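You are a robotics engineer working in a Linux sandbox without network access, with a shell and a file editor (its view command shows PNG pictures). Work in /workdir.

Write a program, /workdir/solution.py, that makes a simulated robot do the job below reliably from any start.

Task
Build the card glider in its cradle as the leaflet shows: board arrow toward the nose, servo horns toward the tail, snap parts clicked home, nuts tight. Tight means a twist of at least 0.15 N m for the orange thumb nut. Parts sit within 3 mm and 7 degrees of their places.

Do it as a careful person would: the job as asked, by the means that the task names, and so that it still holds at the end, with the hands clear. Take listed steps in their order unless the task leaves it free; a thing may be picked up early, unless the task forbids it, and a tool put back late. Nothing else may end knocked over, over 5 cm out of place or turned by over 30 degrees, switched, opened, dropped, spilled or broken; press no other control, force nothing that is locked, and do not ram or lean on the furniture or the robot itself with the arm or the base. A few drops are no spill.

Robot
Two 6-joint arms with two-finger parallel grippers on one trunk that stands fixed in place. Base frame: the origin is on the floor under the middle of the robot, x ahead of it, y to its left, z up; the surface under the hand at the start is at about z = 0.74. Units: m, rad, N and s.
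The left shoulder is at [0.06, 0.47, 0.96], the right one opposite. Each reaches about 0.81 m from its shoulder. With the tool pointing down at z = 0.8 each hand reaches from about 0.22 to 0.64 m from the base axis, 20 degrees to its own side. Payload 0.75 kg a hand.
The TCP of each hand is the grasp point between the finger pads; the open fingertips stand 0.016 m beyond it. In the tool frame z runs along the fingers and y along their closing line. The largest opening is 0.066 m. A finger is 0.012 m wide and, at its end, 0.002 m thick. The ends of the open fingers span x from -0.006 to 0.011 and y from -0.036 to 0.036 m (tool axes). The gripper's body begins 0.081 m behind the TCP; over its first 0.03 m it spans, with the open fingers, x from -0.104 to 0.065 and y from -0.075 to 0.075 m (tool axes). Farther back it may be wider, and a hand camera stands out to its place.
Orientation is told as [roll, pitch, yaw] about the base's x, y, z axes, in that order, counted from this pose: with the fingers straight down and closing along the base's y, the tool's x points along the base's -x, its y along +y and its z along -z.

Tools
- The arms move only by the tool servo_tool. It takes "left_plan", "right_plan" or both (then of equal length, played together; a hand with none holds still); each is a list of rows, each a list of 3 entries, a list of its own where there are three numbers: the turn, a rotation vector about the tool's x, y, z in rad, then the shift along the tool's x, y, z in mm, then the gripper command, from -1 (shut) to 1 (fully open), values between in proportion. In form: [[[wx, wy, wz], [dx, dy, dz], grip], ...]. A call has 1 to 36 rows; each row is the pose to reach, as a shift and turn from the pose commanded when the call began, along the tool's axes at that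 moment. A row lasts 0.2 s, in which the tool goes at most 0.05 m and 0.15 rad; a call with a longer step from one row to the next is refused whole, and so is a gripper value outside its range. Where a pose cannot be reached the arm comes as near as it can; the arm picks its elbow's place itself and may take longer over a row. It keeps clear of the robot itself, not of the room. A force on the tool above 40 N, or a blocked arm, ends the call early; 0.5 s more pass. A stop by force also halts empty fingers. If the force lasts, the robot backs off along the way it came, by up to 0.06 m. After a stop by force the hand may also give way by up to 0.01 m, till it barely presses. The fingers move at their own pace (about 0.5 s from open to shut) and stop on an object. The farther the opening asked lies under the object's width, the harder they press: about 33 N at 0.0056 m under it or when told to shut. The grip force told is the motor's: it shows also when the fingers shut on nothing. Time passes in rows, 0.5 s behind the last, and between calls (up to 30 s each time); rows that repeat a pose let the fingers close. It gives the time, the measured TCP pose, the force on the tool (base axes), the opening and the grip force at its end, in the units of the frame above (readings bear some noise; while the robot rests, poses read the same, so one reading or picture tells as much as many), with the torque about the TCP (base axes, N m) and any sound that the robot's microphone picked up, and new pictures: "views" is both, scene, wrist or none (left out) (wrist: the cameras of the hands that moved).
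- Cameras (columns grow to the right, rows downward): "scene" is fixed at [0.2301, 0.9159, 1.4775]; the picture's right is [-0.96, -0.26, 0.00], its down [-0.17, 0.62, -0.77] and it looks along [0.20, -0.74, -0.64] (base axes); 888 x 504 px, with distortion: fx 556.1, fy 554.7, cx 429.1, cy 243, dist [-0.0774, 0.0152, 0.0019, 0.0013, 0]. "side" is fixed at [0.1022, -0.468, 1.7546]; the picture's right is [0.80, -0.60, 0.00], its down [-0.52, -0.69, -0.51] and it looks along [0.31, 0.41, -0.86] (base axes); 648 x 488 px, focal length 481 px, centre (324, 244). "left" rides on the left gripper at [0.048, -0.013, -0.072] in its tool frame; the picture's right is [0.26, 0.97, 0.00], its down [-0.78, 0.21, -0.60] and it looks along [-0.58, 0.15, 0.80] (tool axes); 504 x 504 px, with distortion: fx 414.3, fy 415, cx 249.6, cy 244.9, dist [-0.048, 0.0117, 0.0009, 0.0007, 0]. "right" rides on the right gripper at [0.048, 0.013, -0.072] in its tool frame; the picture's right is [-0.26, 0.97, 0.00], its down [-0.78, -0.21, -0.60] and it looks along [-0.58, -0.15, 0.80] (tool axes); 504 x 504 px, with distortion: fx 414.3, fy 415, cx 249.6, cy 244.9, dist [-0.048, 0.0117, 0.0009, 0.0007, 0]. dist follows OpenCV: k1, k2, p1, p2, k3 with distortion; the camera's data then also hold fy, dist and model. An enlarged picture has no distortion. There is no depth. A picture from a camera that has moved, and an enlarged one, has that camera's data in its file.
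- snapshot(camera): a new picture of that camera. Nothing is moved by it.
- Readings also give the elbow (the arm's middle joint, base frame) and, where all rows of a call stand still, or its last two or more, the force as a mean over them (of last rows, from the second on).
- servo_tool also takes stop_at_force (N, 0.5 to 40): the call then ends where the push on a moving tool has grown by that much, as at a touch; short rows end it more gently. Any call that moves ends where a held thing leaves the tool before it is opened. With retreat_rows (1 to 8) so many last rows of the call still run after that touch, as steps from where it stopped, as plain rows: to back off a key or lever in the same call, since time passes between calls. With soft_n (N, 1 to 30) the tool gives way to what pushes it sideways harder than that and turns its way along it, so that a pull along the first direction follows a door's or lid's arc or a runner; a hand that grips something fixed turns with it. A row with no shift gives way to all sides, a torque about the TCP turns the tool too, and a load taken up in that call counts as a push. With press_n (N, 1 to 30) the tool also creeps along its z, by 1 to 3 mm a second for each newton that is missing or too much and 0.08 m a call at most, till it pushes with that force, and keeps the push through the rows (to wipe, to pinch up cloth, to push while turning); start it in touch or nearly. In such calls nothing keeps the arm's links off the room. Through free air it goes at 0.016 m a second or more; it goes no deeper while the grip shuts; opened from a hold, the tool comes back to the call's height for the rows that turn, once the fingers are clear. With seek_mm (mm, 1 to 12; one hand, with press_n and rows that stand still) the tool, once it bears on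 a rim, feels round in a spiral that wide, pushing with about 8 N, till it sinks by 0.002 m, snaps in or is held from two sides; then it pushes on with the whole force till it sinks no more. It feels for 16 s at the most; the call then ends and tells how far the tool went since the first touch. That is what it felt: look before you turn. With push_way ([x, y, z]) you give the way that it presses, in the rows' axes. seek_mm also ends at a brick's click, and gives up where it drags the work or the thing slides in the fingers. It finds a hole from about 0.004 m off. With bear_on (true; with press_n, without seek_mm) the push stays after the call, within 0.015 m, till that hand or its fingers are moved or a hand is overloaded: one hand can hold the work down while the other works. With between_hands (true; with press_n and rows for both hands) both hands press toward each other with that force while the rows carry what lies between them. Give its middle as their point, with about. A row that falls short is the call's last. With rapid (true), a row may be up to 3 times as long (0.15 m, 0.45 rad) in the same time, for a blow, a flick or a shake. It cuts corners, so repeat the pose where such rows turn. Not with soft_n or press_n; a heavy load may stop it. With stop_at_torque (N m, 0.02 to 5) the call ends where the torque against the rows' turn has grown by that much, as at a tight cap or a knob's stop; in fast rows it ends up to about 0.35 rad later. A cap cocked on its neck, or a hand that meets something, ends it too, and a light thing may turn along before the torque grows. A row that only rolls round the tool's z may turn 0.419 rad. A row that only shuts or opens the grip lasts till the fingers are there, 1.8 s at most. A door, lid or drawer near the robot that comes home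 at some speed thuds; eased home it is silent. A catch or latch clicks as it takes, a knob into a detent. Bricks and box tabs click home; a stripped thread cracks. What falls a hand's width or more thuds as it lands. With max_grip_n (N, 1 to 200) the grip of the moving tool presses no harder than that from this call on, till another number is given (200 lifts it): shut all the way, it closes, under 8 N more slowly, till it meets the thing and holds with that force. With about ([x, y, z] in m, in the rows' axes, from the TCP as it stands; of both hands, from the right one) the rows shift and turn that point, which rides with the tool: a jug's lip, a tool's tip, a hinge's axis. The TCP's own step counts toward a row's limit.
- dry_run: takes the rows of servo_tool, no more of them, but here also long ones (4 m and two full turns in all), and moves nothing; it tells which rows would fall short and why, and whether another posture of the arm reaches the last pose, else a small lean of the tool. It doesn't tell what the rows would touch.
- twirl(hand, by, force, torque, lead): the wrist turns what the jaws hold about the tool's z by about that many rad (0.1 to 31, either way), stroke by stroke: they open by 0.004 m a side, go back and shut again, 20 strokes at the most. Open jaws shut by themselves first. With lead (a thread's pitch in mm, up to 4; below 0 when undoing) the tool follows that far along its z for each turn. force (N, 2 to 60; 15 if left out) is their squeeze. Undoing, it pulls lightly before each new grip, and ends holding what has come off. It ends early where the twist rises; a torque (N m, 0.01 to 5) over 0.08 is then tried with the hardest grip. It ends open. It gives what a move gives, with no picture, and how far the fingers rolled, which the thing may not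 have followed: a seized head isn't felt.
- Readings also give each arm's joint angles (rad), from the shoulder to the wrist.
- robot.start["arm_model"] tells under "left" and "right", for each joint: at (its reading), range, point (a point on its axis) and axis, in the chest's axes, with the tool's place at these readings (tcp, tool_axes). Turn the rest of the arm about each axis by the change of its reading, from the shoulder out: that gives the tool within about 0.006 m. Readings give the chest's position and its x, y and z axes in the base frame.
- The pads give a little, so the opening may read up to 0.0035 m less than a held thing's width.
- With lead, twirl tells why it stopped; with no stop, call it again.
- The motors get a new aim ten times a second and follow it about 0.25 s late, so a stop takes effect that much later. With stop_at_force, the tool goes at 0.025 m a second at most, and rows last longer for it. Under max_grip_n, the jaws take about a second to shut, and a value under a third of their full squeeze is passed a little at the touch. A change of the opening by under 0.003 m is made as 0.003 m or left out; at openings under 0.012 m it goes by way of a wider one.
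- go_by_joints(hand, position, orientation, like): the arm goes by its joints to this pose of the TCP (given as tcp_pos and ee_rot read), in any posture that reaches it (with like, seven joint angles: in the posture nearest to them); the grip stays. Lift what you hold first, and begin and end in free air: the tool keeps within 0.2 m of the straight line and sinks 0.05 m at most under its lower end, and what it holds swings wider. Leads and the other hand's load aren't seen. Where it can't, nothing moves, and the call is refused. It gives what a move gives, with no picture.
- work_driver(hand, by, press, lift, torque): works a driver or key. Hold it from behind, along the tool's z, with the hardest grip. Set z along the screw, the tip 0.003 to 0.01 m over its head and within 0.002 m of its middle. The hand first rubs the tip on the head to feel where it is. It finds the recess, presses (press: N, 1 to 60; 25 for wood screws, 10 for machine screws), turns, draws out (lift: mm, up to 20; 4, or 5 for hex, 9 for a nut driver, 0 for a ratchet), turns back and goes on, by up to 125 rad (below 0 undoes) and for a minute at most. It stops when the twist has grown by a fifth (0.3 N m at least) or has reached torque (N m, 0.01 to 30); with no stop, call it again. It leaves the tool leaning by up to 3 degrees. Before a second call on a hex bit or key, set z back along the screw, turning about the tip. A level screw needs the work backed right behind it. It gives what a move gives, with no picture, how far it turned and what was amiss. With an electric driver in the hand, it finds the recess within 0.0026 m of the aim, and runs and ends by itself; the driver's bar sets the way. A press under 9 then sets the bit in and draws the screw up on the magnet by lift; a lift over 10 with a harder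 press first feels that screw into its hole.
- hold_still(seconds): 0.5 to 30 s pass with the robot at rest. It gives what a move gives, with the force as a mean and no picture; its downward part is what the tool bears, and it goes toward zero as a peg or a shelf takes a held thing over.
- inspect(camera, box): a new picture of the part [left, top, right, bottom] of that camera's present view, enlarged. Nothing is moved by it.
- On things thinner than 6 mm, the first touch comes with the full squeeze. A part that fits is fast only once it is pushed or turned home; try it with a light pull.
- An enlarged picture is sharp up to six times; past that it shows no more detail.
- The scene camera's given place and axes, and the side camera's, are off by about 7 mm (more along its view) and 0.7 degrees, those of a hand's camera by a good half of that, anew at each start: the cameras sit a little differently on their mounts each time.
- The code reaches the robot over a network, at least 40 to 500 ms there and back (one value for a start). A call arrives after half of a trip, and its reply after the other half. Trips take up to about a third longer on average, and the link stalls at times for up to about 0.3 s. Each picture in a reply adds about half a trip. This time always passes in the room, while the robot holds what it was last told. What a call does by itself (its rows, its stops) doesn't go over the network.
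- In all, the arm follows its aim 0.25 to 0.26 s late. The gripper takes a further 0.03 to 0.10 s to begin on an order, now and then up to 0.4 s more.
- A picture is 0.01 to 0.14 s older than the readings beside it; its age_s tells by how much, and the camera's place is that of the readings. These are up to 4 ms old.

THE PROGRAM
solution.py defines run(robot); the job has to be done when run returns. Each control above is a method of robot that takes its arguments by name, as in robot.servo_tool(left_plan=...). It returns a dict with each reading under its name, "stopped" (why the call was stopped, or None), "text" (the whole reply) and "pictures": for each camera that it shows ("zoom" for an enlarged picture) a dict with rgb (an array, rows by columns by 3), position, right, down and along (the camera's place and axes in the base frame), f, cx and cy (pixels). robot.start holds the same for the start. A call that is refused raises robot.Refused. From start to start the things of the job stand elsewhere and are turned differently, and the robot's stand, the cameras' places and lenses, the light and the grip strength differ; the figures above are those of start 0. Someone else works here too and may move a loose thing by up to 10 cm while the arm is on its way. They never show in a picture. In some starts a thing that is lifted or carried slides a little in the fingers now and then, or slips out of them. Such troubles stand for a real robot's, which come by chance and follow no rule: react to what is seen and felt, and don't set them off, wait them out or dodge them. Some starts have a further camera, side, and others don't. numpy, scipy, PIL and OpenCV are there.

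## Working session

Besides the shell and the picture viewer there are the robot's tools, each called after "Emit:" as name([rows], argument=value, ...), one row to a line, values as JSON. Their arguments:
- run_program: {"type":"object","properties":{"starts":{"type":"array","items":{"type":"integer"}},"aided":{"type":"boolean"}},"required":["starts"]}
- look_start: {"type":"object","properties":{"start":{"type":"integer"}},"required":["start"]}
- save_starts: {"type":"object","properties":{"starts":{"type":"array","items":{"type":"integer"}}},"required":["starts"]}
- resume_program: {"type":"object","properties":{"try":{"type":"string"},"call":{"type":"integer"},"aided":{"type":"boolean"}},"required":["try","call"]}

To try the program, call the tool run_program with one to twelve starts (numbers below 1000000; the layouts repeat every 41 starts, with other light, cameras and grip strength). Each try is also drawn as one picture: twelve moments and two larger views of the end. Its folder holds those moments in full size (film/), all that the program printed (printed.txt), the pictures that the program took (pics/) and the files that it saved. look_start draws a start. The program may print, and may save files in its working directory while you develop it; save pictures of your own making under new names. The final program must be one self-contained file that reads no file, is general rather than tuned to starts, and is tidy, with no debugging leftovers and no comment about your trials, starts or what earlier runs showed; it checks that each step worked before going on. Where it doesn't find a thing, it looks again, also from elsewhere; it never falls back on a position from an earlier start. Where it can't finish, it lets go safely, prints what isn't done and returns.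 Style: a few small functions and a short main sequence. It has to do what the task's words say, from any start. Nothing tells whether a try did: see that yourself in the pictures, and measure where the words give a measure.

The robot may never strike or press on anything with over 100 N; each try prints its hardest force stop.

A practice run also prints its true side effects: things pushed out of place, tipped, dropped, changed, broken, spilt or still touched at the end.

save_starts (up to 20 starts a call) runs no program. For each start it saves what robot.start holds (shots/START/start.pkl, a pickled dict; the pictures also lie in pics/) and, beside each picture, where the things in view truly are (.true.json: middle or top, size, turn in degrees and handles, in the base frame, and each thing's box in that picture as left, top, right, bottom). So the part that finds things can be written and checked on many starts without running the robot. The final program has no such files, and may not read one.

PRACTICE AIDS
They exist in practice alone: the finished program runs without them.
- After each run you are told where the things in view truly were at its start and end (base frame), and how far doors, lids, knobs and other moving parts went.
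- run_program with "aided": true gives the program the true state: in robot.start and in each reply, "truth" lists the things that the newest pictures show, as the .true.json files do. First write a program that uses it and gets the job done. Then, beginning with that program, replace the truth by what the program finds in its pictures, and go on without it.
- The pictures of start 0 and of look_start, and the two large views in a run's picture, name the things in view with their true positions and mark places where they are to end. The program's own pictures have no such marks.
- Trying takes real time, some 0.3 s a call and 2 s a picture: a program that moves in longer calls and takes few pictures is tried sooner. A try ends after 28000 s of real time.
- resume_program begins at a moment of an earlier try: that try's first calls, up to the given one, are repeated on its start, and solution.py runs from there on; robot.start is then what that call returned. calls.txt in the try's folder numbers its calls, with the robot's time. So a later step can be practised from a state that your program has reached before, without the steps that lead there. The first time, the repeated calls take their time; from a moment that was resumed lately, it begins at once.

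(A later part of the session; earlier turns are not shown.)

Emit:
run_program(starts=[40,894170,443652,749904,583676,827462,21768,160119,501476,164121,484136,245014])

```text
start 40: the program ran to its end; ended at 3150 s after 1539 calls; force stops 0; side effects: none; picture: runs/031_start40/film.png
truly, at the start (base frame, m): glider battery middle [0.529, -0.313, 0.751], turned 10.0 degrees; glider receiver middle [0.347, 0.288, 0.75], turned -75.0 degrees; card tailplane middle [0.364, 0.541, 0.745], turned -180.0 degrees; glider servo middle [0.269, 0.094, 0.757], turned -32.0 degrees; glider servo middle [0.345, -0.008, 0.757], turned -83.0 degrees; glider servo middle [0.562, -0.023, 0.757], turned 81.0 degrees; glider servo middle [0.32, 0.422, 0.757], turned 83.0 degrees; left card wing middle [0.677, -0.281, 0.745], turned -112.0 degrees; right card wing middle [0.344, -0.175, 0.745], turned -17.0 degrees; glider control board middle [0.589, 0.169, 0.745], turned -116.0 degrees; glider tail boom middle [0.484, 0.496, 0.762], turned -98.0 degrees; card tail fin middle [0.516, 0.266, 0.75], turned -70.0 degrees; glider nose middle [0.345, -0.361, 0.752], turned 171.0 degrees; clear glider hatch middle [0.688, 0.411, 0.751], turned 86.0 degrees; orange thumb nut middle [0.573, -0.089, 0.749], turned -6.0 degrees; orange thumb nut middle [0.581, -0.169, 0.749], turned -8.0 degrees
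truly, at the end (base frame, m): glider battery middle [0.46, 0.013, 0.776], turned -90.0 degrees; glider receiver middle [0.46, 0.115, 0.775], turned 90.0 degrees; card tailplane middle [0.459, 0.294, 0.797], turned -90.0 degrees; glider servo middle [0.403, 0.106, 0.791], turned -90.0 degrees; glider servo middle [0.517, 0.107, 0.791], turned -90.0 degrees; glider servo middle [0.459, 0.242, 0.791], turned -90.0 degrees; glider servo middle [0.46, 0.199, 0.791], turned -90.0 degrees; left card wing middle [0.573, 0.047, 0.789], turned -90.0 degrees; right card wing middle [0.347, 0.046, 0.789], turned -89.0 degrees; glider control board middle [0.46, 0.064, 0.779], turned -90.0 degrees; glider tail boom middle [0.459, 0.231, 0.792], turned -90.0 degrees; card tail fin middle [0.459, 0.292, 0.838], turned -90.0 degrees; glider nose middle [0.461, -0.055, 0.782], turned -89.0 degrees; clear glider hatch middle [0.46, 0.06, 0.8], turned 90.0 degrees; orange thumb nut middle [0.518, 0.027, 0.803], turned -48.0 degrees; orange thumb nut middle [0.402, 0.027, 0.803], turned -8.0 degrees
Trying again, since the battery is not where it was.
The glider is built.

start 894170: the program ran to its end; ended at 2613 s after 1222 calls; force stops 0; side effects: none; picture: runs/031_start894170/film.png
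truly, at the start (base frame, m): glider battery middle [0.281, -0.335, 0.751], turned 130.0 degrees; glider receiver middle [0.516, 0.069, 0.75], turned 1.0 degrees; card tailplane middle [0.378, 0.404, 0.745], turned -8.0 degrees; glider servo middle [0.432, 0.282, 0.757], turned 174.0 degrees; glider servo middle [0.302, 0.037, 0.757], turned 48.0 degrees; glider servo middle [0.295, -0.061, 0.757], turned -40.0 degrees; glider servo middle [0.305, 0.13, 0.757], turned 76.0 degrees; left card wing middle [0.477, -0.237, 0.745], turned -78.0 degrees; right card wing middle [0.271, -0.215, 0.745], turned 119.0 degrees; glider control board middle [0.636, 0.34, 0.745], turned -166.0 degrees; glider tail boom middle [0.482, 0.438, 0.762], turned -96.0 degrees; card tail fin middle [0.271, 0.31, 0.746], turned 25.0 degrees; glider nose middle [0.486, -0.4, 0.752], turned 133.0 degrees; clear glider hatch middle [0.592, 0.536, 0.751], turned -112.0 degrees; orange thumb nut middle [0.508, -0.095, 0.749], turned 176.0 degrees; orange thumb nut middle [0.621, -0.292, 0.749], turned -71.0 degrees
truly, at the end (base frame, m): glider battery middle [0.409, -0.039, 0.776], turned -90.0 degrees; glider receiver middle [0.41, 0.063, 0.775], turned -91.0 degrees; card tailplane middle [0.41, 0.243, 0.797], turned -90.0 degrees; glider servo middle [0.41, 0.191, 0.791], turned -90.0 degrees; glider servo middle [0.353, 0.055, 0.791], turned -90.0 degrees; glider servo middle [0.467, 0.055, 0.791], turned -90.0 degrees; glider servo middle [0.41, 0.147, 0.791], turned -90.0 degrees; left card wing middle [0.522, -0.005, 0.789], turned -90.0 degrees; right card wing middle [0.296, -0.004, 0.789], turned -91.0 degrees; glider control board middle [0.41, 0.014, 0.779], turned -90.0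 degrees; glider tail boom middle [0.41, 0.18, 0.792], turned -90.0 degrees; card tail fin middle [0.41, 0.242, 0.838], turned -90.0 degrees; glider nose middle [0.409, -0.106, 0.782], turned -90.0 degrees; clear glider hatch middle [0.41, 0.01, 0.8], turned 90.0 degrees; orange thumb nut middle [0.468, -0.024, 0.803], turned 115.0 degrees; orange thumb nut middle [0.352, -0.023, 0.803], turned -75.0 degrees
The glider is built.

start 443652: the program ran to its end; ended at 2827 s after 1456 calls; force stops 0; side effects: none; picture: runs/031_start443652/film.png
truly, at the start (base frame, m): glider battery middle [0.674, -0.295, 0.751], turned 101.0 degrees; glider receiver middle [0.686, 0.401, 0.75], turned -46.0 degrees; card tailplane middle [0.316, 0.36, 0.745], turned 146.0 degrees; glider servo middle [0.319, -0.008, 0.757], turned -106.0 degrees; glider servo middle [0.336, 0.238, 0.757], turned -14.0 degrees; glider servo middle [0.274, -0.057, 0.757], turned -56.0 degrees; glider servo middle [0.623, 0.295, 0.757], turned 46.0 degrees; left card wing middle [0.528, -0.349, 0.745], turned -72.0 degrees; right card wing middle [0.46, -0.184, 0.745], turned -38.0 degrees; glider control board middle [0.619, 0.107, 0.745], turned 154.0 degrees; glider tail boom middle [0.436, 0.541, 0.754], turned -97.0 degrees; card tail fin middle [0.449, 0.341, 0.75], turned -8.0 degrees; glider nose middle [0.651, -0.14, 0.752], turned -92.0 degrees; clear glider hatch middle [0.57, 0.455, 0.751], turned -92.0 degrees; orange thumb nut middle [0.29, -0.161, 0.749], turned -172.0 degrees; orange thumb nut middle [0.291, -0.252, 0.749], turned -101.0 degrees
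truly, at the end (base frame, m): glider battery middle [0.46, 0.013, 0.776], turned 90.0 degrees; glider receiver middle [0.46, 0.115, 0.775], turned -90.0 degrees; card tailplane middle [0.459, 0.295, 0.797], turned -90.0 degrees; glider servo middle [0.459, 0.198, 0.791], turned -90.0 degrees; glider servo middle [0.403, 0.106, 0.791], turned -90.0 degrees; glider servo middle [0.517, 0.107, 0.791], turned -90.0 degrees; glider servo middle [0.459, 0.242, 0.791], turned -90.0 degrees; left card wing middle [0.572, 0.047, 0.789], turned -90.0 degrees; right card wing middle [0.347, 0.045, 0.789], turned -89.0 degrees; glider control board middle [0.46, 0.064, 0.779], turned -90.0 degrees; glider tail boom middle [0.459, 0.231, 0.792], turned -90.0 degrees; card tail fin middle [0.459, 0.292, 0.838], turned -89.0 degrees; glider nose middle [0.46, -0.055, 0.782], turned -90.0 degrees; clear glider hatch middle [0.46, 0.06, 0.8], turned 90.0 degrees; orange thumb nut middle [0.518, 0.027, 0.803], turned 162.0 degrees; orange thumb nut middle [0.402, 0.027, 0.803], turned 79.0 degrees
The glider is built.

start 749904: the program ran to its end; ended at 4032 s after 1784 calls; force stops 0; side effects: none; picture: runs/031_start749904/film.png
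truly, at the start (base frame, m): glider battery middle [0.542, -0.376, 0.751], turned 14.0 degrees; glider receiver middle [0.377, 0.004, 0.75], turned 64.0 degrees; card tailplane middle [0.318, 0.498, 0.745], turned -170.0 degrees; glider servo middle [0.312, 0.324, 0.757], turned 91.0 degrees; glider servo middle [0.314, 0.215, 0.757], turned 169.0 degrees; glider servo middle [0.59, 0.151, 0.757], turned -44.0 degrees; glider servo middle [0.323, 0.266, 0.757], turned -116.0 degrees; left card wing middle [0.565, -0.076, 0.745], turned -77.0 degrees; right card wing middle [0.356, -0.365, 0.745], turned 111.0 degrees; glider control board middle [0.32, 0.132, 0.745], turned 25.0 degrees; glider tail boom middle [0.685, 0.443, 0.754], turned 109.0 degrees; card tail fin middle [0.503, 0.442, 0.746], turned 178.0 degrees; glider nose middle [0.595, -0.275, 0.752], turned 107.0 degrees; clear glider hatch middle [0.506, 0.59, 0.751], turned -132.0 degrees; orange thumb nut middle [0.383, -0.09, 0.749], turned -73.0 degrees; orange thumb nut middle [0.392, -0.147, 0.749], turned -19.0 degrees
truly, at the end (base frame, m): glider battery middle [0.46, 0.011, 0.776], turned 90.0 degrees; glider receiver middle [0.459, 0.114, 0.775], turned -90.0 degrees; card tailplane middle [0.46, 0.294, 0.797], turned -89.0 degrees; glider servo middle [0.516, 0.106, 0.791], turned -90.0 degrees; glider servo middle [0.403, 0.106, 0.791], turned -90.0 degrees; glider servo middle [0.46, 0.242, 0.791], turned -90.0 degrees; glider servo middle [0.459, 0.197, 0.791], turned -90.0 degrees; left card wing middle [0.573, 0.048, 0.789], turned -88.0 degrees; right card wing middle [0.346, 0.046, 0.789], turned -91.0 degrees; glider control board middle [0.46, 0.064, 0.779], turned -90.0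 degrees; glider tail boom middle [0.46, 0.23, 0.792], turned -90.0 degrees; card tail fin middle [0.46, 0.292, 0.838], turned -90.0 degrees; glider nose middle [0.459, -0.056, 0.782], turned -90.0 degrees; clear glider hatch middle [0.46, 0.06, 0.8], turned -90.0 degrees; orange thumb nut middle [0.518, 0.027, 0.803], turned -144.0 degrees; orange thumb nut middle [0.402, 0.027, 0.803], turned -138.0 degrees
Trying again, since the receiver sits badly in the fingers.
Trying again, since the right hand meets something.
The glider is built.

start 583676: the program ran to its end; ended at 3394 s after 1696 calls; force stops 0; side effects: none; picture: runs/031_start583676/film.png
truly, at the start (base frame, m): glider battery middle [0.661, -0.182, 0.751], turned -75.0 degrees; glider receiver middle [0.31, 0.012, 0.75], turned -78.0 degrees; card tailplane middle [0.339, 0.427, 0.745], turned 78.0 degrees; glider servo middle [0.617, 0.332, 0.757], turned 27.0 degrees; glider servo middle [0.568, 0.009, 0.757], turned 29.0 degrees; glider servo middle [0.558, 0.081, 0.757], turned -82.0 degrees; glider servo middle [0.309, 0.245, 0.757], turned -95.0 degrees; left card wing middle [0.601, -0.358, 0.745], turned 123.0 degrees; right card wing middle [0.405, -0.202, 0.745], turned -172.0 degrees; glider control board middle [0.326, 0.106, 0.745], turned 105.0 degrees; glider tail boom middle [0.41, 0.332, 0.754], turned -2.0 degrees; card tail fin middle [0.489, 0.471, 0.746], turned 136.0 degrees; glider nose middle [0.567, -0.117, 0.752], turned -180.0 degrees; clear glider hatch middle [0.694, 0.473, 0.751], turned -42.0 degrees; orange thumb nut middle [0.305, -0.414, 0.749], turned 128.0 degrees; orange thumb nut middle [0.334, -0.345, 0.749], turned 118.0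 degrees
truly, at the end (base frame, m): glider battery middle [0.459, 0.012, 0.776], turned -90.0 degrees; glider receiver middle [0.461, 0.114, 0.775], turned -90.0 degrees; card tailplane middle [0.461, 0.294, 0.797], turned -89.0 degrees; glider servo middle [0.518, 0.106, 0.791], turned -90.0 degrees; glider servo middle [0.46, 0.242, 0.791], turned -91.0 degrees; glider servo middle [0.461, 0.198, 0.791], turned -90.0 degrees; glider servo middle [0.403, 0.106, 0.791], turned -90.0 degrees; left card wing middle [0.572, 0.045, 0.789], turned -91.0 degrees; right card wing middle [0.347, 0.045, 0.789], turned -89.0 degrees; glider control board middle [0.46, 0.064, 0.779], turned -90.0 degrees; glider tail boom middle [0.46, 0.23, 0.792], turned -90.0 degrees; card tail fin middle [0.46, 0.292, 0.838], turned -90.0 degrees; glider nose middle [0.459, -0.056, 0.782], turned -90.0 degrees; clear glider hatch middle [0.46, 0.06, 0.8], turned -91.0 degrees; orange thumb nut middle [0.518, 0.026, 0.803], turned 52.0 degrees; orange thumb nut middle [0.402, 0.027, 0.803], turned -25.0 degrees
Trying again, since the boom is not where it was.
The glider is built.

start 827462: the program ran to its end; ended at 3845 s after 1702 calls; force stops 0; side effects: none; picture: runs/031_start827462/film.png
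truly, at the start (base frame, m): glider battery middle [0.661, -0.182, 0.751], turned -75.0 degrees; glider receiver middle [0.31, 0.012, 0.75], turned -78.0 degrees; card tailplane middle [0.339, 0.427, 0.745], turned 78.0 degrees; glider servo middle [0.617, 0.333, 0.757], turned 27.0 degrees; glider servo middle [0.568, 0.01, 0.757], turned 29.0 degrees; glider servo middle [0.558, 0.081, 0.757], turned -82.0 degrees; glider servo middle [0.309, 0.245, 0.757], turned -95.0 degrees; left card wing middle [0.601, -0.358, 0.745], turned 123.0 degrees; right card wing middle [0.405, -0.202, 0.745], turned -172.0 degrees; glider control board middle [0.326, 0.106, 0.745], turned 105.0 degrees; glider tail boom middle [0.41, 0.332, 0.754], turned -2.0 degrees; card tail fin middle [0.489, 0.471, 0.746], turned 136.0 degrees; glider nose middle [0.567, -0.117, 0.752], turned -180.0 degrees; clear glider hatch middle [0.694, 0.473, 0.751], turned -42.0 degrees; orange thumb nut middle [0.305, -0.414, 0.749], turned 128.0 degrees; orange thumb nut middle [0.334, -0.345, 0.749], turned 118.0 degrees
truly, at the end (base frame, m): glider battery middle [0.46, 0.012, 0.776], turned -90.0 degrees; glider receiver middle [0.46, 0.114, 0.775], turned -90.0 degrees; card tailplane middle [0.461, 0.294, 0.797], turned -89.0 degrees; glider servo middle [0.517, 0.105, 0.791], turned -90.0 degrees; glider servo middle [0.46, 0.242, 0.791], turned -90.0 degrees; glider servo middle [0.46, 0.198, 0.791], turned -90.0 degrees; glider servo middle [0.403, 0.106, 0.791], turned -90.0 degrees; left card wing middle [0.572, 0.046, 0.789], turned -90.0 degrees; right card wing middle [0.347, 0.045, 0.789], turned -90.0 degrees; glider control board middle [0.46, 0.064, 0.779], turned -90.0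 degrees; glider tail boom middle [0.46, 0.23, 0.792], turned -90.0 degrees; card tail fin middle [0.46, 0.292, 0.838], turned -90.0 degrees; glider nose middle [0.459, -0.056, 0.782], turned -90.0 degrees; clear glider hatch middle [0.46, 0.06, 0.8], turned -90.0 degrees; orange thumb nut middle [0.518, 0.026, 0.803], turned -38.0 degrees; orange thumb nut middle [0.402, 0.027, 0.803], turned 174.0 degrees
Trying again, since the fingers missed the nut.
Trying again, since the hatch does not go into its seat.
The glider is built.

start 21768: the program ran to its end; ended at 2574 s after 1263 calls; force stops 0; side effects: none; picture: runs/031_start21768/film.png
truly, at the start (base frame, m): glider battery middle [0.504, -0.149, 0.751], turned 29.0 degrees; glider receiver middle [0.619, 0.186, 0.75], turned -21.0 degrees; card tailplane middle [0.391, 0.533, 0.745], turned 2.0 degrees; glider servo middle [0.321, 0.434, 0.757], turned 146.0 degrees; glider servo middle [0.259, 0.391, 0.757], turned -106.0 degrees; glider servo middle [0.391, 0.33, 0.757], turned -177.0 degrees; glider servo middle [0.347, 0.159, 0.757], turned -107.0 degrees; left card wing middle [0.366, -0.293, 0.745], turned -118.0 degrees; right card wing middle [0.335, -0.049, 0.745], turned -79.0 degrees; glider control board middle [0.607, 0.269, 0.745], turned -175.0 degrees; glider tail boom middle [0.475, 0.54, 0.762], turned -91.0 degrees; card tail fin middle [0.3, 0.293, 0.746], turned 64.0 degrees; glider nose middle [0.614, -0.293, 0.752], turned -78.0 degrees; clear glider hatch middle [0.565, 0.456, 0.751], turned 98.0 degrees; orange thumb nut middle [0.49, -0.079, 0.749], turned -72.0 degrees; orange thumb nut middle [0.301, 0.18, 0.749], turned -55.0 degrees
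truly, at the end (base frame, m): glider battery middle [0.46, 0.061, 0.776], turned 90.0 degrees; glider receiver middle [0.46, 0.163, 0.775], turned -90.0 degrees; card tailplane middle [0.461, 0.344, 0.797], turned -91.0 degrees; glider servo middle [0.46, 0.248, 0.791], turned -90.0 degrees; glider servo middle [0.461, 0.292, 0.791], turned -90.0 degrees; glider servo middle [0.403, 0.156, 0.791], turned -90.0 degrees; glider servo middle [0.517, 0.155, 0.791], turned -90.0 degrees; left card wing middle [0.573, 0.095, 0.789], turned -91.0 degrees; right card wing middle [0.347, 0.096, 0.789], turned -90.0 degrees; glider control board middle [0.46, 0.114, 0.779], turned -90.0 degrees; glider tail boom middle [0.461, 0.28, 0.792], turned -90.0 degrees; card tail fin middle [0.461, 0.342, 0.838], turned -90.0 degrees; glider nose middle [0.459, -0.006, 0.782], turned -90.0 degrees; clear glider hatch middle [0.46, 0.11, 0.8], turned 90.0 degrees; orange thumb nut middle [0.402, 0.077, 0.803], turned -150.0 degrees; orange thumb nut middle [0.518, 0.077, 0.803], turned -33.0 degrees
The glider is built.

start 160119: the program ran to its end; ended at 3122 s after 1472 calls; force stops 0; side effects: none; picture: runs/031_start160119/film.png
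truly, at the start (base frame, m): glider battery middle [0.542, -0.376, 0.751], turned 14.0 degrees; glider receiver middle [0.377, 0.004, 0.75], turned 64.0 degrees; card tailplane middle [0.318, 0.498, 0.745], turned -170.0 degrees; glider servo middle [0.312, 0.324, 0.757], turned 91.0 degrees; glider servo middle [0.314, 0.215, 0.757], turned 169.0 degrees; glider servo middle [0.59, 0.15, 0.757], turned -44.0 degrees; glider servo middle [0.323, 0.266, 0.757], turned -116.0 degrees; left card wing middle [0.565, -0.076, 0.745], turned -77.0 degrees; right card wing middle [0.356, -0.366, 0.745], turned 111.0 degrees; glider control board middle [0.32, 0.132, 0.745], turned 25.0 degrees; glider tail boom middle [0.685, 0.443, 0.754], turned 109.0 degrees; card tail fin middle [0.503, 0.441, 0.746], turned 178.0 degrees; glider nose middle [0.595, -0.275, 0.752], turned 107.0 degrees; clear glider hatch middle [0.506, 0.59, 0.751], turned -132.0 degrees; orange thumb nut middle [0.383, -0.09, 0.749], turned -73.0 degrees; orange thumb nut middle [0.392, -0.147, 0.749], turned -19.0 degrees
truly, at the end (base frame, m): glider battery middle [0.46, 0.011, 0.776], turned 90.0 degrees; glider receiver middle [0.46, 0.113, 0.775], turned -90.0 degrees; card tailplane middle [0.46, 0.293, 0.797], turned -90.0 degrees; glider servo middle [0.517, 0.105, 0.791], turned -90.0 degrees; glider servo middle [0.403, 0.106, 0.791], turned -90.0 degrees; glider servo middle [0.46, 0.241, 0.791], turned -90.0 degrees; glider servo middle [0.46, 0.197, 0.791], turned -90.0 degrees; left card wing middle [0.572, 0.045, 0.789], turned -90.0 degrees; right card wing middle [0.347, 0.046, 0.789], turned -90.0 degrees; glider control board middle [0.46, 0.064, 0.779], turned -90.0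 degrees; glider tail boom middle [0.46, 0.23, 0.792], turned -90.0 degrees; card tail fin middle [0.46, 0.292, 0.838], turned -90.0 degrees; glider nose middle [0.459, -0.056, 0.782], turned -90.0 degrees; clear glider hatch middle [0.46, 0.06, 0.8], turned -90.0 degrees; orange thumb nut middle [0.518, 0.027, 0.803], turned -146.0 degrees; orange thumb nut middle [0.402, 0.027, 0.803], turned 102.0 degrees
Trying again, since the right hand meets something.
Trying again, since the hatch is not where it was.
The glider is built.

start 501476: the program ran to its end; ended at 2692 s after 1197 calls; force stops 0; side effects: none; picture: runs/031_start501476/film.png
truly, at the start (base frame, m): glider battery middle [0.37, -0.38, 0.751], turned 178.0 degrees; glider receiver middle [0.228, -0.014, 0.75], turned -156.0 degrees; card tailplane middle [0.304, 0.482, 0.745], turned 104.0 degrees; glider servo middle [0.423, 0.289, 0.757], turned -124.0 degrees; glider servo middle [0.53, 0.039, 0.757], turned 148.0 degrees; glider servo middle [0.245, 0.376, 0.757], turned 105.0 degrees; glider servo middle [0.256, 0.297, 0.757], turned -47.0 degrees; left card wing middle [0.549, -0.192, 0.745], turned 47.0 degrees; right card wing middle [0.272, -0.12, 0.745], turned -110.0 degrees; glider control board middle [0.622, -0.055, 0.745], turned 95.0 degrees; glider tail boom middle [0.441, 0.414, 0.762], turned -93.0 degrees; card tail fin middle [0.352, 0.299, 0.746], turned 3.0 degrees; glider nose middle [0.474, -0.423, 0.752], turned -86.0 degrees; clear glider hatch middle [0.601, 0.384, 0.751], turned -141.0 degrees; orange thumb nut middle [0.28, -0.318, 0.749], turned 36.0 degrees; orange thumb nut middle [0.341, -0.228, 0.749], turned 161.0 degrees
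truly, at the end (base frame, m): glider battery middle [0.41, -0.037, 0.776], turned -90.0 degrees; glider receiver middle [0.41, 0.065, 0.775], turned -90.0 degrees; card tailplane middle [0.409, 0.244, 0.797], turned -90.0 degrees; glider servo middle [0.467, 0.056, 0.791], turned -90.0 degrees; glider servo middle [0.409, 0.193, 0.791], turned -90.0 degrees; glider servo middle [0.409, 0.149, 0.791], turned -90.0 degrees; glider servo middle [0.353, 0.057, 0.791], turned -90.0 degrees; left card wing middle [0.522, -0.004, 0.789], turned -90.0 degrees; right card wing middle [0.296, -0.004, 0.789], turned -90.0 degrees; glider control board middle [0.41, 0.014, 0.779], turned -91.0 degrees; glider tail boom middle [0.409, 0.181, 0.792], turned -90.0 degrees; card tail fin middle [0.409, 0.242, 0.838], turned -90.0 degrees; glider nose middle [0.41, -0.105, 0.782], turned -90.0 degrees; clear glider hatch middle [0.41, 0.01, 0.8], turned 90.0 degrees; orange thumb nut middle [0.352, -0.023, 0.803], turned -122.0 degrees; orange thumb nut middle [0.468, -0.023, 0.803], turned 56.0 degrees
Trying again, since the left wing slipped in the fingers.
The glider is built.

start 164121: the program ran to its end; ended at 2657 s after 1334 calls; force stops 0; side effects: none; picture: runs/031_start164121/film.png
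truly, at the start (base frame, m): glider battery middle [0.286, -0.432, 0.751], turned -152.0 degrees; glider receiver middle [0.549, 0.142, 0.75], turned -141.0 degrees; card tailplane middle [0.322, 0.496, 0.745], turned -34.0 degrees; glider servo middle [0.291, 0.176, 0.757], turned -88.0 degrees; glider servo middle [0.394, -0.186, 0.757], turned 100.0 degrees; glider servo middle [0.331, 0.192, 0.757], turned -101.0 degrees; glider servo middle [0.245, -0.031, 0.757], turned -98.0 degrees; left card wing middle [0.506, -0.142, 0.745], turned 161.0 degrees; right card wing middle [0.254, -0.222, 0.745], turned 31.0 degrees; glider control board middle [0.56, 0.063, 0.745], turned 24.0 degrees; glider tail boom middle [0.485, 0.516, 0.754], turned -131.0 degrees; card tail fin middle [0.339, 0.275, 0.746], turned -24.0 degrees; glider nose middle [0.416, -0.305, 0.752], turned -121.0 degrees; clear glider hatch middle [0.503, 0.295, 0.751], turned 109.0 degrees; orange thumb nut middle [0.309, -0.349, 0.749], turned -159.0 degrees; orange thumb nut middle [0.609, -0.281, 0.749], turned 48.0 degrees
truly, at the end (base frame, m): glider battery middle [0.41, -0.038, 0.776], turned 90.0 degrees; glider receiver middle [0.41, 0.064, 0.775], turned 90.0 degrees; card tailplane middle [0.41, 0.245, 0.797], turned -90.0 degrees; glider servo middle [0.353, 0.056, 0.791], turned -90.0 degrees; glider servo middle [0.41, 0.192, 0.791], turned -90.0 degrees; glider servo middle [0.467, 0.056, 0.791], turned -90.0 degrees; glider servo middle [0.41, 0.148, 0.791], turned -90.0 degrees; left card wing middle [0.523, -0.004, 0.789], turned -90.0 degrees; right card wing middle [0.297, -0.003, 0.789], turned -90.0 degrees; glider control board middle [0.41, 0.014, 0.779],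 turned -90.0 degrees; glider tail boom middle [0.411, 0.181, 0.792], turned -90.0 degrees; card tail fin middle [0.411, 0.242, 0.838], turned -90.0 degrees; glider nose middle [0.41, -0.105, 0.782], turned -90.0 degrees; clear glider hatch middle [0.41, 0.01, 0.8], turned 90.0 degrees; orange thumb nut middle [0.468, -0.023, 0.803], turned 18.0 degrees; orange thumb nut middle [0.352, -0.023, 0.803], turned 46.0 degrees
The glider is built.

start 484136: the program ran to its end; ended at 3273 s after 1599 calls; force stops 1, the hardest at 40 N; side effects: none; picture: runs/031_start484136/film.png
truly, at the start (base frame, m): glider battery middle [0.668, -0.259, 0.751], turned 14.0 degrees; glider receiver middle [0.6, -0.022, 0.75], turned -28.0 degrees; card tailplane middle [0.408, 0.389, 0.745], turned -9.0 degrees; glider servo middle [0.288, 0.307, 0.757], turned -90.0 degrees; glider servo middle [0.579, 0.307, 0.757], turned 89.0 degrees; glider servo middle [0.339, 0.587, 0.757], turned 137.0 degrees; glider servo middle [0.33, 0.374, 0.757], turned -32.0 degrees; left card wing middle [0.51, -0.151, 0.745], turned -111.0 degrees; right card wing middle [0.334, -0.208, 0.745], turned 12.0 degrees; glider control board middle [0.559, 0.137, 0.745], turned 111.0 degrees; glider tail boom middle [0.724, 0.464, 0.754], turned -125.0 degrees; card tail fin middle [0.309, 0.14, 0.746], turned -90.0 degrees; glider nose middle [0.527, -0.29, 0.752], turned -145.0 degrees; clear glider hatch middle [0.527, 0.478, 0.751], turned 103.0 degrees; orange thumb nut middle [0.352, -0.368, 0.749], turned 55.0 degrees; orange thumb nut middle [0.458, -0.363, 0.749], turned -148.0 degrees
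truly, at the end (base frame, m): glider battery middle [0.46, 0.012, 0.776], turned 90.0 degrees; glider receiver middle [0.46, 0.114, 0.775], turned -90.0 degrees; card tailplane middle [0.46, 0.294, 0.797], turned -89.0 degrees; glider servo middle [0.46, 0.198, 0.791], turned -90.0 degrees; glider servo middle [0.403, 0.106, 0.791], turned -90.0 degrees; glider servo middle [0.517, 0.106, 0.791], turned -90.0 degrees; glider servo middle [0.46, 0.242, 0.791], turned -90.0 degrees; left card wing middle [0.572, 0.047, 0.789], turned -90.0 degrees; right card wing middle [0.347, 0.046, 0.789], turned -89.0 degrees; glider control board middle [0.46, 0.064, 0.779], turned -90.0 degrees; glider tail boom middle [0.46, 0.231, 0.792], turned -90.0 degrees; card tail fin middle [0.46, 0.292, 0.838], turned -91.0 degrees; glider nose middle [0.46, -0.055, 0.782], turned -90.0 degrees; clear glider hatch middle [0.46, 0.06, 0.8], turned -90.0 degrees; orange thumb nut middle [0.518, 0.027, 0.803], turned -89.0 degrees; orange thumb nut middle [0.402, 0.027, 0.803], turned -13.0 degrees
Trying again, since the receiver is not where it was.
Trying again, since the right arm was stopped on its way.
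The glider is built.

start 245014: the program ran to its end; ended at 2671 s after 1254 calls; force stops 0; side effects: none; picture: runs/031_start245014/film.png
truly, at the start (base frame, m): glider battery middle [0.286, -0.432, 0.751], turned -152.0 degrees; glider receiver middle [0.549, 0.142, 0.75], turned -141.0 degrees; card tailplane middle [0.322, 0.496, 0.745], turned -34.0 degrees; glider servo middle [0.291, 0.176, 0.757], turned -88.0 degrees; glider servo middle [0.394, -0.186, 0.757], turned 100.0 degrees; glider servo middle [0.331, 0.192, 0.757], turned -101.0 degrees; glider servo middle [0.245, -0.031, 0.757], turned -98.0 degrees; left card wing middle [0.506, -0.142, 0.745], turned 161.0 degrees; right card wing middle [0.254, -0.222, 0.745], turned 31.0 degrees; glider control board middle [0.56, 0.063, 0.745], turned 24.0 degrees; glider tail boom middle [0.485, 0.516, 0.754], turned -131.0 degrees; card tail fin middle [0.339, 0.275, 0.746], turned -24.0 degrees; glider nose middle [0.416, -0.305, 0.752], turned -121.0 degrees; clear glider hatch middle [0.503, 0.295, 0.751], turned 109.0 degrees; orange thumb nut middle [0.309, -0.349, 0.749], turned -159.0 degrees; orange thumb nut middle [0.609, -0.281, 0.749], turned 48.0 degrees
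truly, at the end (base frame, m): glider battery middle [0.41, -0.038, 0.776], turned 90.0 degrees; glider receiver middle [0.41, 0.064, 0.775], turned 90.0 degrees; card tailplane middle [0.412, 0.245, 0.797], turned -90.0 degrees; glider servo middle [0.353, 0.057, 0.791], turned -90.0 degrees; glider servo middle [0.411, 0.192, 0.791], turned -91.0 degrees; glider servo middle [0.467, 0.056, 0.791], turned -90.0 degrees; glider servo middle [0.411, 0.148, 0.791], turned -90.0 degrees; left card wing middle [0.523, -0.005, 0.789], turned -90.0 degrees; right card wing middle [0.297, -0.003, 0.789], turned -91.0 degrees; glider control board middle [0.41, 0.014, 0.779], turned -90.0 degrees; glider tail boom middle [0.411, 0.181, 0.792], turned -90.0 degrees; card tail fin middle [0.412, 0.242, 0.838], turned -91.0 degrees; glider nose middle [0.41, -0.105, 0.782], turned -89.0 degrees; clear glider hatch middle [0.41, 0.01, 0.8], turned 90.0 degrees; orange thumb nut middle [0.468, -0.023, 0.803], turned 102.0 degrees; orange thumb nut middle [0.352, -0.023, 0.803], turned 47.0 degrees
Trying again, since the boom slipped in the fingers.
The glider is built.
```

```bash
cd /workdir; ls runs/031_start484136; ls runs/031_start484136/film | head -20; ls runs/031_start484136/pics | wc -l; head -5 runs/031_start484136/calls.txt | cut -c1-300; grep -n -i "stop\|force" runs/031_start484136/calls.txt | cut -c1-300 | head; grep -n go_by_joints runs/031_start484136/calls.txt | cut -c1-200
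```

```text
calls.txt
film
film.png
pics
printed.txt
solution.py
00_0s.png
01_82s.png
02_153s.png
03_310s.png
04_604s.png
05_827s.png
06_1131s.png
07_1392s.png
08_1903s.png
09_2599s.png
10_2882s.png
11_3273s.png
346
1 0.9 s go_by_joints
2 1.7 s go_by_joints
3 4.5 s servo_tool
4 7.0 s servo_tool
5 7.8 s servo_tool
1:1 0.9 s go_by_joints
2:2 1.7 s go_by_joints
186:186 427.0 s go_by_joints
```

View /workdir/runs/031_start484136/film.png

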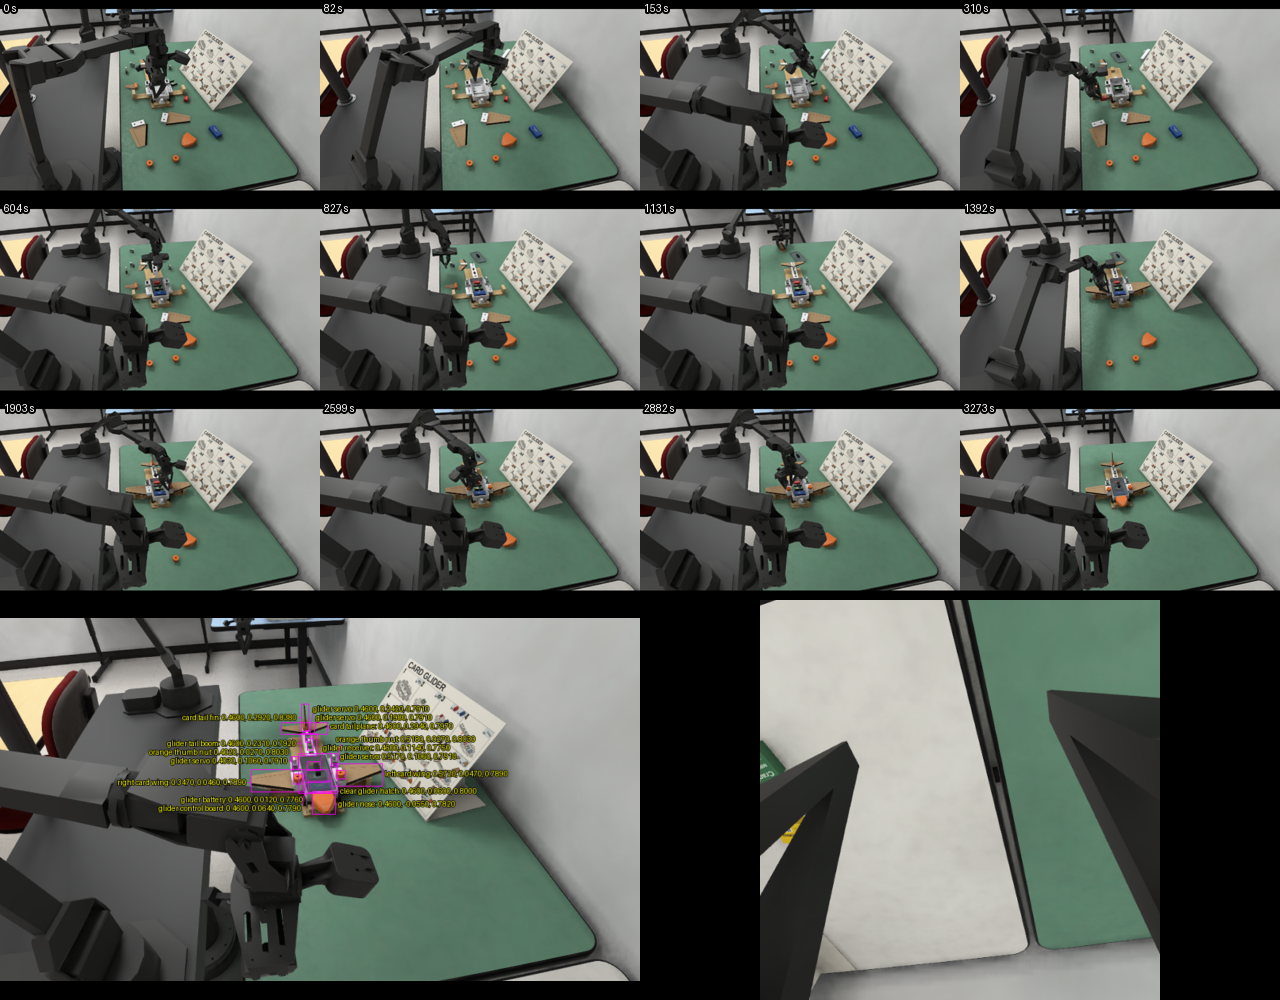

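```bash
cd /workdir; sed -n 165,200p runs/031_start484136/calls.txt; ls runs/031_start484136/pics | grep png | awk -F_ '$1>100 && $1<230' | tr '\n' ' '; cat dev/m
```

```text
165 377.5 s servo_tool
166 378.9 s servo_tool
167 379.9 s servo_tool
168 381.6 s servo_tool
169 383.4 s servo_tool
170 384.5 s servo_tool
171 391.9 s servo_tool
172 395.1 s servo_tool
173 395.9 s servo_tool
174 405.4 s servo_tool
175 406.2 s servo_tool
176 407.9 s servo_tool
177 409.3 s servo_tool
178 410.2 s servo_tool
179 412.2 s servo_tool
180 413.7 s servo_tool
181 415.4 s servo_tool
182 417.4 s servo_tool
183 418.2 s servo_tool
184 424.1 s servo_tool
185 426.1 s servo_tool
186 427.0 s go_by_joints
187 428.2 s servo_tool
188 434.1 s servo_tool
189 437.8 s servo_tool
190 439.4 s servo_tool
191 440.8 s servo_tool
192 442.3 s servo_tool
193 443.7 s servo_tool
194 445.1 s servo_tool
195 446.2 s servo_tool
196 447.2 s servo_tool
197 449.4 s servo_tool
198 453.6 s servo_tool
199 454.4 s servo_tool
200 462.6 s servo_tool
103_left.png 105_left.png 109_left.png 114_left.png 117_left.png 119_left.png 136_left.png 141_right.png 143_right.png 147_right.png 149_right.png 152_right.png 155_right.png 160_right.png 175_right.png 178_left.png 181_left.png 190_left.png 192_left.png 195_left.png 205_left.png 209_right.png 211_right.png 214_right.png 220_right.png #!/bin/bash
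# usage: m cols size files... -> tmp/a.png
exec /workdir/dev/py - "$@" <<'P'
import sys
from PIL import Image, ImageDraw
cols,size,fs=int(sys.argv[1]),int(sys.argv[2]),sys.argv[3:]
o=Image.new('RGB',(cols*size,(len(fs)+cols-1)//cols*size))
for i,f in enumerate(fs):
    im=Image.open(f).convert('RGB'); k=size/max(im.size); im=im.resize((int(im.width*k),int(im.height*k)),Image.LANCZOS)
    ImageDraw.Draw(im).text((3,3),f.replace('runs/','').replace('/ov','')[-45:],fill=(255,255,0)); o.paste(im,(i%cols*size,i//cols*size))
o.save('/workdir/tmp/a.png')
P
```

```bash
cd /workdir; ls runs/031_start484136/pics | grep png | tr '\n' ' ' | cut -c1-1500; echo; cat runs/031_start484136/pics/141_right.json | head -c 800
```

```text
000_left.png 000_right.png 000_scene.png 000_side.png 006_left.png 009_left.png 012_left.png 014_left.png 017_left.png 021_left.png 027_right.png 030_right.png 033_right.png 037_right.png 041_right.png 044_right.png 047_right.png 049_right.png 052_right.png 054_right.png 058_left.png 061_left.png 063_left.png 066_left.png 069_left.png 071_left.png 074_left.png 077_left.png 080_left.png 087_left.png 103_left.png 105_left.png 109_left.png 114_left.png 117_left.png 119_left.png 1298_left.png 1301_right.png 1304_right.png 1307_right.png 1312_right.png 1315_right.png 1317_right.png 1328_right.png 1331_left.png 136_left.png 141_right.png 143_right.png 147_right.png 149_right.png 152_right.png 155_right.png 1597_left.png 1599_left.png 1601_left.png 1604_left.png 160_right.png 1615_left.png 1618_left.png 1620_left.png 1638_left.png 1641_right.png 1643_right.png 1646_right.png 1651_right.png 1653_right.png 1655_right.png 1673_right.png 175_right.png 178_left.png 181_left.png 190_left.png 192_left.png 195_left.png 205_left.png 209_right.png 211_right.png 214_right.png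 220_right.png 237_right.png 242_left.png 245_left.png 251_left.png 254_left.png 256_left.png 267_left.png 270_left.png 272_left.png 275_left.png 285_left.png 299_left.png 301_left.png 304_left.png 309_left.png 313_left.png 315_left.png 338_left.png 340_left.png 342_left.png 345_left.png 361_left.png 364_left.png 366_left.png 382_left.png 384_left.png 386_left.png 390_left.png 395_left.png 398_left.png 400_left.png 415_lef

{"position": [0.529, -0.147, 0.8673], "right": [-0.8543, 0.519, 0.0298], "down": [0.2674, 0.3896, 0.8813], "along": [0.4457, 0.7608, -0.4717], "f": 414.3, "cx": 249.6, "cy": 244.9, "fy": 415.0, "dist": [-0.048, 0.0117, 0.0009, 0.0007, 0], "model": "radial", "age_s": 0.03}
```

```bash
cd /workdir; dev/m 3 440 runs/031_start484136/pics/{209,214,220,237}_right.png runs/031_start484136/pics/{242,251}_left.png; for n in 209 214 220 237; do cut -c1-45 runs/031_start484136/pics/${n}_right.json; echo; done; grep -h -B3 -A3 ">> servo_tool" runs/02[5-9]_start*/log.txt runs/030*/log.txt | grep ">> servo_tool" | grep -v "heard: snap" | cut -c18-200 | sed 's/[0-9.]\+/N/g' | sort | uniq -c | sort -rn | head
```

```text
{"position": [0.5434, -0.3046, 0.901], "right

{"position": [0.6416, -0.3598, 0.8279], "righ

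{"position": [0.6478, -0.3467, 0.841], "right

{"position": [0.367, -0.128, 0.9438], "right"

      7    >> servo_tool stopped in row N (right hand): the held thing left the tool; the commanded pose is now the measured one 
      6    >> servo_tool stopped in row N (right hand): the force on the tool passed its limit at N N (the readings are from after the stop); the commanded pose is now the measured one 
      4    >> servo_tool None right hand out of reach, approached as far as the arm can: row N (row N: the arm would meet the robot's body; short by N m and N rad)
      3    >> servo_tool stopped in row N (right hand): the force on the tool passed its limit at N N (the readings are from after the stop); the commanded pose is now the measured one right
      3    >> servo_tool stopped in row N (left hand): the held thing left the tool; the commanded pose is now the measured one 
      1    >> servo_tool stopped in row N (left hand): the held thing left the tool; the commanded pose is now the measured one heard: thud
      1    >> servo_tool None left hand out of reach, approached as far as the arm can: row N (row N: joint N at its end (N is at the shoulder); short by N m and N rad)
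```

View /workdir/tmp/a.png

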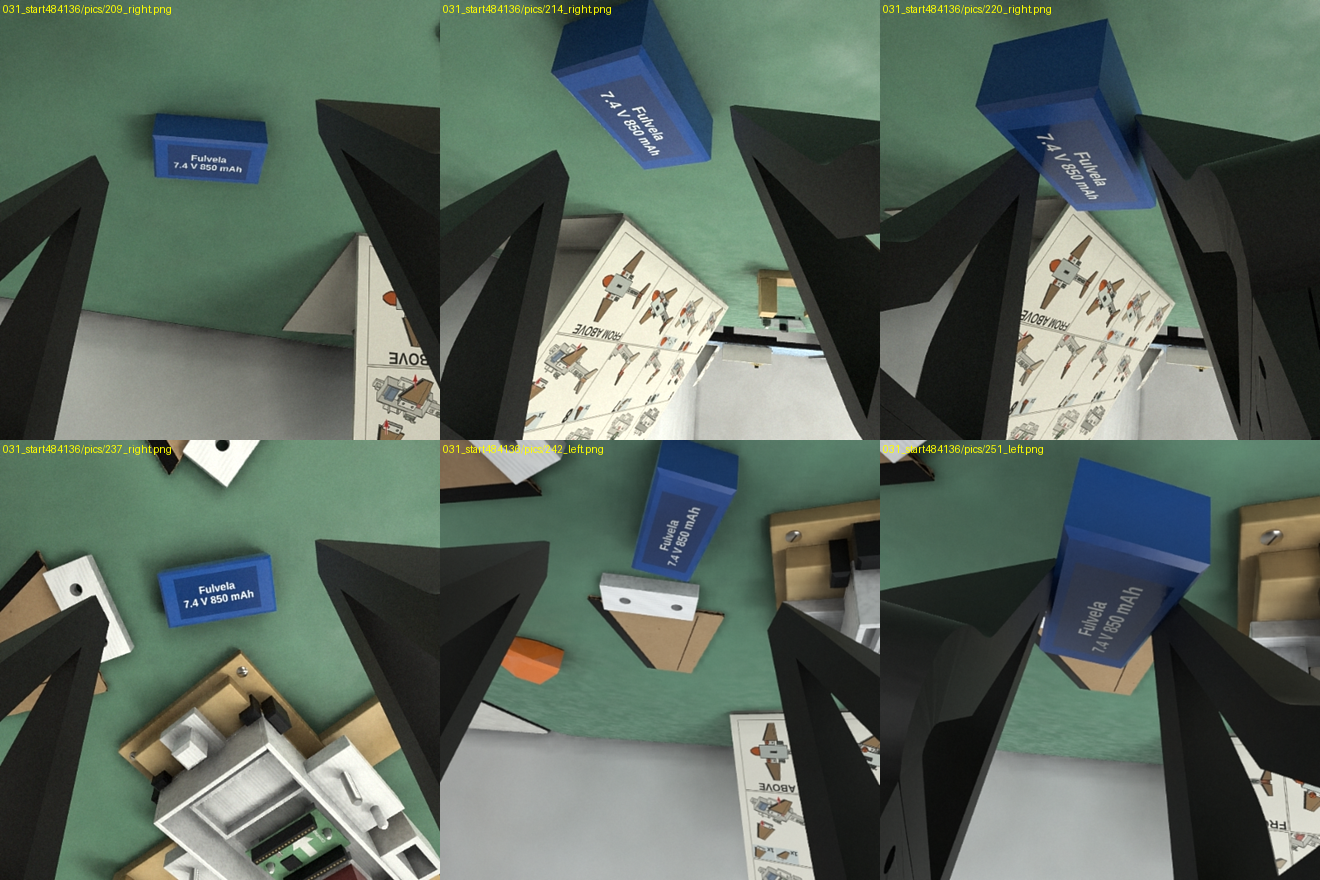

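```bash
cd /workdir; grep -B3 "force on the tool passed" runs/02[5-9]_start*/log.txt runs/030*/log.txt | cut -c6-260; grep -B6 "hand meets something" runs/02[5-9]_start*/log.txt runs/030*/log.txt | cut -c6-200 | grep -E "PLAN|TROUBLE|close|again" | tail -40
```

```text
025_start8/log.txt- 197 p051   486s held battery 0.51 288 [1.59 -0.25 0.57 | -4.69 -0.55 0.27]
025_start8/log.txt- 197 p051   486s held battery 0.75 273 [1.69 0.53 0.23 | -10.80 -0.01 -2.11]
025_start8/log.txt- 197 p051   486s swing right False 35 room 31.84 wanted 20 out False True
025_start8/log.txt: 200 p051   498s    >> servo_tool stopped in row 6 (right hand): the force on the tool passed its limit at 40 N (the readings are from after the stop); the commanded pose is now the measured one 

026_start7/log.txt- 257 p050   799s    down [0.53 1.24 3.54 | 0.04 -0.22 -0.06] [-2.4, -2.1, 3.8]
026_start7/log.txt- 258 p050   801s    down [0.48 0.99 1.86 | 0.05 -0.22 -0.04] [-7.4, -4.2, 6.0]
026_start7/log.txt- 259 p050   803s    down [-0.44 0.82 0.83 | 0.09 0.10 0.04] [-23.1, -14.0, 10.5]
026_start7/log.txt: 260 p050   804s    >> servo_tool stopped in row 4 (right hand): the force on the tool passed its limit at 40 N (the readings are from after the stop); the commanded pose is now the measured one 

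026_start7/log.txt- 399 p068  1285s    down [1.00 1.40 6.14 | 0.42 -0.30 0.14] [-0.4, 0.1, 4.9]
026_start7/log.txt- 400 p068  1286s    down [0.34 1.21 4.05 | 0.55 -0.34 0.14] [0.2, 0.0, 3.8]
026_start7/log.txt- 401 p068  1288s    down [-0.33 -0.22 1.63 | -0.18 0.09 -0.00] [-15.5, -14.1, 7.2]
026_start7/log.txt: 402 p068  1290s    >> servo_tool stopped in row 5 (right hand): the force on the tool passed its limit at 40 N (the readings are from after the stop); the commanded pose is now the measured one 

026_start7/log.txt- 430 p073  1373s again receiver 0.37 [-1.89 0.03 -1.66 | -1.38 0.22 3.05] 1.17
026_start7/log.txt- 431 p073  1375s    close 14 [-0.46 1.11 1.95 | 0.30 0.08 0.05] [-4.4, -3.6, 3.8]
026_start7/log.txt- 432 p073  1377s    close 14 [0.12 0.24 1.35 | 0.30 -0.02 0.07] [-16.8, -12.5, 4.2]
026_start7/log.txt: 433 p073  1378s    >> servo_tool stopped in row 3 (right hand): the force on the tool passed its limit at 40 N (the readings are from after the stop); the commanded pose is now the measured one 

026_start7/log.txt- 437 p074  1385s SLIDE receiver right [ 3.03 -2.24 13.04] [-46.98 -17.1    0.  ] 46.00
026_start7/log.txt- 437 p074  1385s swing right False 0 room 25.20 wanted 20 out False False
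026_start7/log.txt- 440 p075  1423s again receiver 0.49 [-4.31 6.66 3.39 | -0.80 -0.56 -0.67] 1.60
026_start7/log.txt: 442 p075  1428s    >> servo_tool stopped in row 7 (right hand): the force on the tool passed its limit at 40 N (the readings are from after the stop); the commanded pose is now the measured one right hand out of reach, approached as fa

026_start7/log.txt- 488 p081  1604s    down [2.03 0.40 9.75 | 0.15 -0.61 0.08] [-1.2, -1.4, 6.8]
026_start7/log.txt- 489 p081  1606s    down [0.52 0.94 8.29 | 0.22 -0.08 0.15] [-14.2, -16.1, 10.5]
026_start7/log.txt- 490 p081  1608s    down [0.71 0.84 8.58 | 0.22 -0.07 0.15] [-21.1, -23.4, 13.7]
026_start7/log.txt: 491 p081  1609s    >> servo_tool stopped in row 4 (right hand): the force on the tool passed its limit at 40 N (the readings are from after the stop); the commanded pose is now the measured one 

026_start7/log.txt- 498 p081  1620s    down [1.07 1.11 9.72 | 0.24 -0.14 0.03] [-3.2, -3.3, 4.3]
026_start7/log.txt- 499 p081  1622s    down [1.07 1.01 9.42 | 0.24 -0.14 0.03] [-5.0, -6.3, 7.0]
026_start7/log.txt- 500 p081  1624s    down [0.76 -0.13 7.43 | 0.22 -0.25 -0.12] [-13.0, -14.9, 9.2]
026_start7/log.txt: 502 p081  1627s    >> servo_tool stopped in row 4 (right hand): the force on the tool passed its limit at 40 N (the readings are from after the stop); the commanded pose is now the measured one 

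027_start7/log.txt- 159 p040   458s SLIDE receiver right [ 2.11  2.59 13.72] [-25.  -43.3   0. ] 48.00
027_start7/log.txt- 159 p040   458s swing right False 35 room 17.63 wanted 15.63 out False False
027_start7/log.txt- 162 p041   497s again receiver 0.45 [-16.57 1.12 -0.23 | -0.31 -0.31 0.39] 1.29
027_start7/log.txt: 164 p041   502s    >> servo_tool stopped in row 9 (right hand): the force on the tool passed its limit at 40 N (the readings are from after the stop); the commanded pose is now the measured one right hand out of reach, approached as fa

027_start7/log.txt- 270 p055   819s SLIDE receiver right [ 2.03  2.5  13.83] [ -8.68 -49.24   0.  ] 50.00
027_start7/log.txt- 270 p055   819s swing right False 35 room 21.96 wanted 19.96 out False False
027_start7/log.txt- 273 p056   858s again receiver 0.45 [16.43 -0.68 -0.45 | 0.17 0.16 -0.49] 1.35
027_start7/log.txt: 275 p056   863s    >> servo_tool stopped in row 9 (right hand): the force on the tool passed its limit at 40 N (the readings are from after the stop); the commanded pose is now the measured one right hand out of reach, approached as fa
026_start19/log.txt- 516 p107  1171s again left wing 0.86 [0.57 -0.80 -0.94 | -0.05 -0.24 0.14] 4.37
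026_start19/log.txt- 519 p108  1176s again left wing 0.84 [0.23 -0.21 0.17 | 0.03 0.00 0.08] 4.40
026_start19/log.txt- 520 p108  1178s    close 14 [-0.35 -0.83 2.57 | 0.05 -0.07 0.01] [-8.9, 15.8, 5.5]
026_start19/log.txt- 521 p108  1180s    close 0 [-0.07 -5.24 7.85 | -0.70 -0.31 -0.29] [-10.9, 18.0, 6.4]
026_start19/log.txt- 522 p108  1181s    close 0 [0.64 -5.77 7.97 | -0.79 -0.38 -0.32] [-5.7, 7.9, 7.6]
026_start19/log.txt: 522 p108  1181s TROUBLE the left hand meets something
029_start91/log.txt- 518 p108  1230s again left wing 0.74 [-0.51 -0.29 -1.43 | 0.21 0.11 -0.02] 3.27
029_start91/log.txt- 521 p109  1236s again left wing 0.79 [-0.11 -0.15 0.04 | 0.03 -0.11 -0.11] 3.75
029_start91/log.txt- 522 p109  1238s    close 14 [0.93 -0.35 2.02 | -0.09 -0.13 0.24] [-17.9, -5.8, 4.2]
029_start91/log.txt- 523 p109  1240s    close 0 [5.34 -1.15 8.18 | 0.34 -0.74 -0.19] [-20.0, -5.9, 8.2]
029_start91/log.txt: 523 p109  1240s TROUBLE the right hand meets something
```

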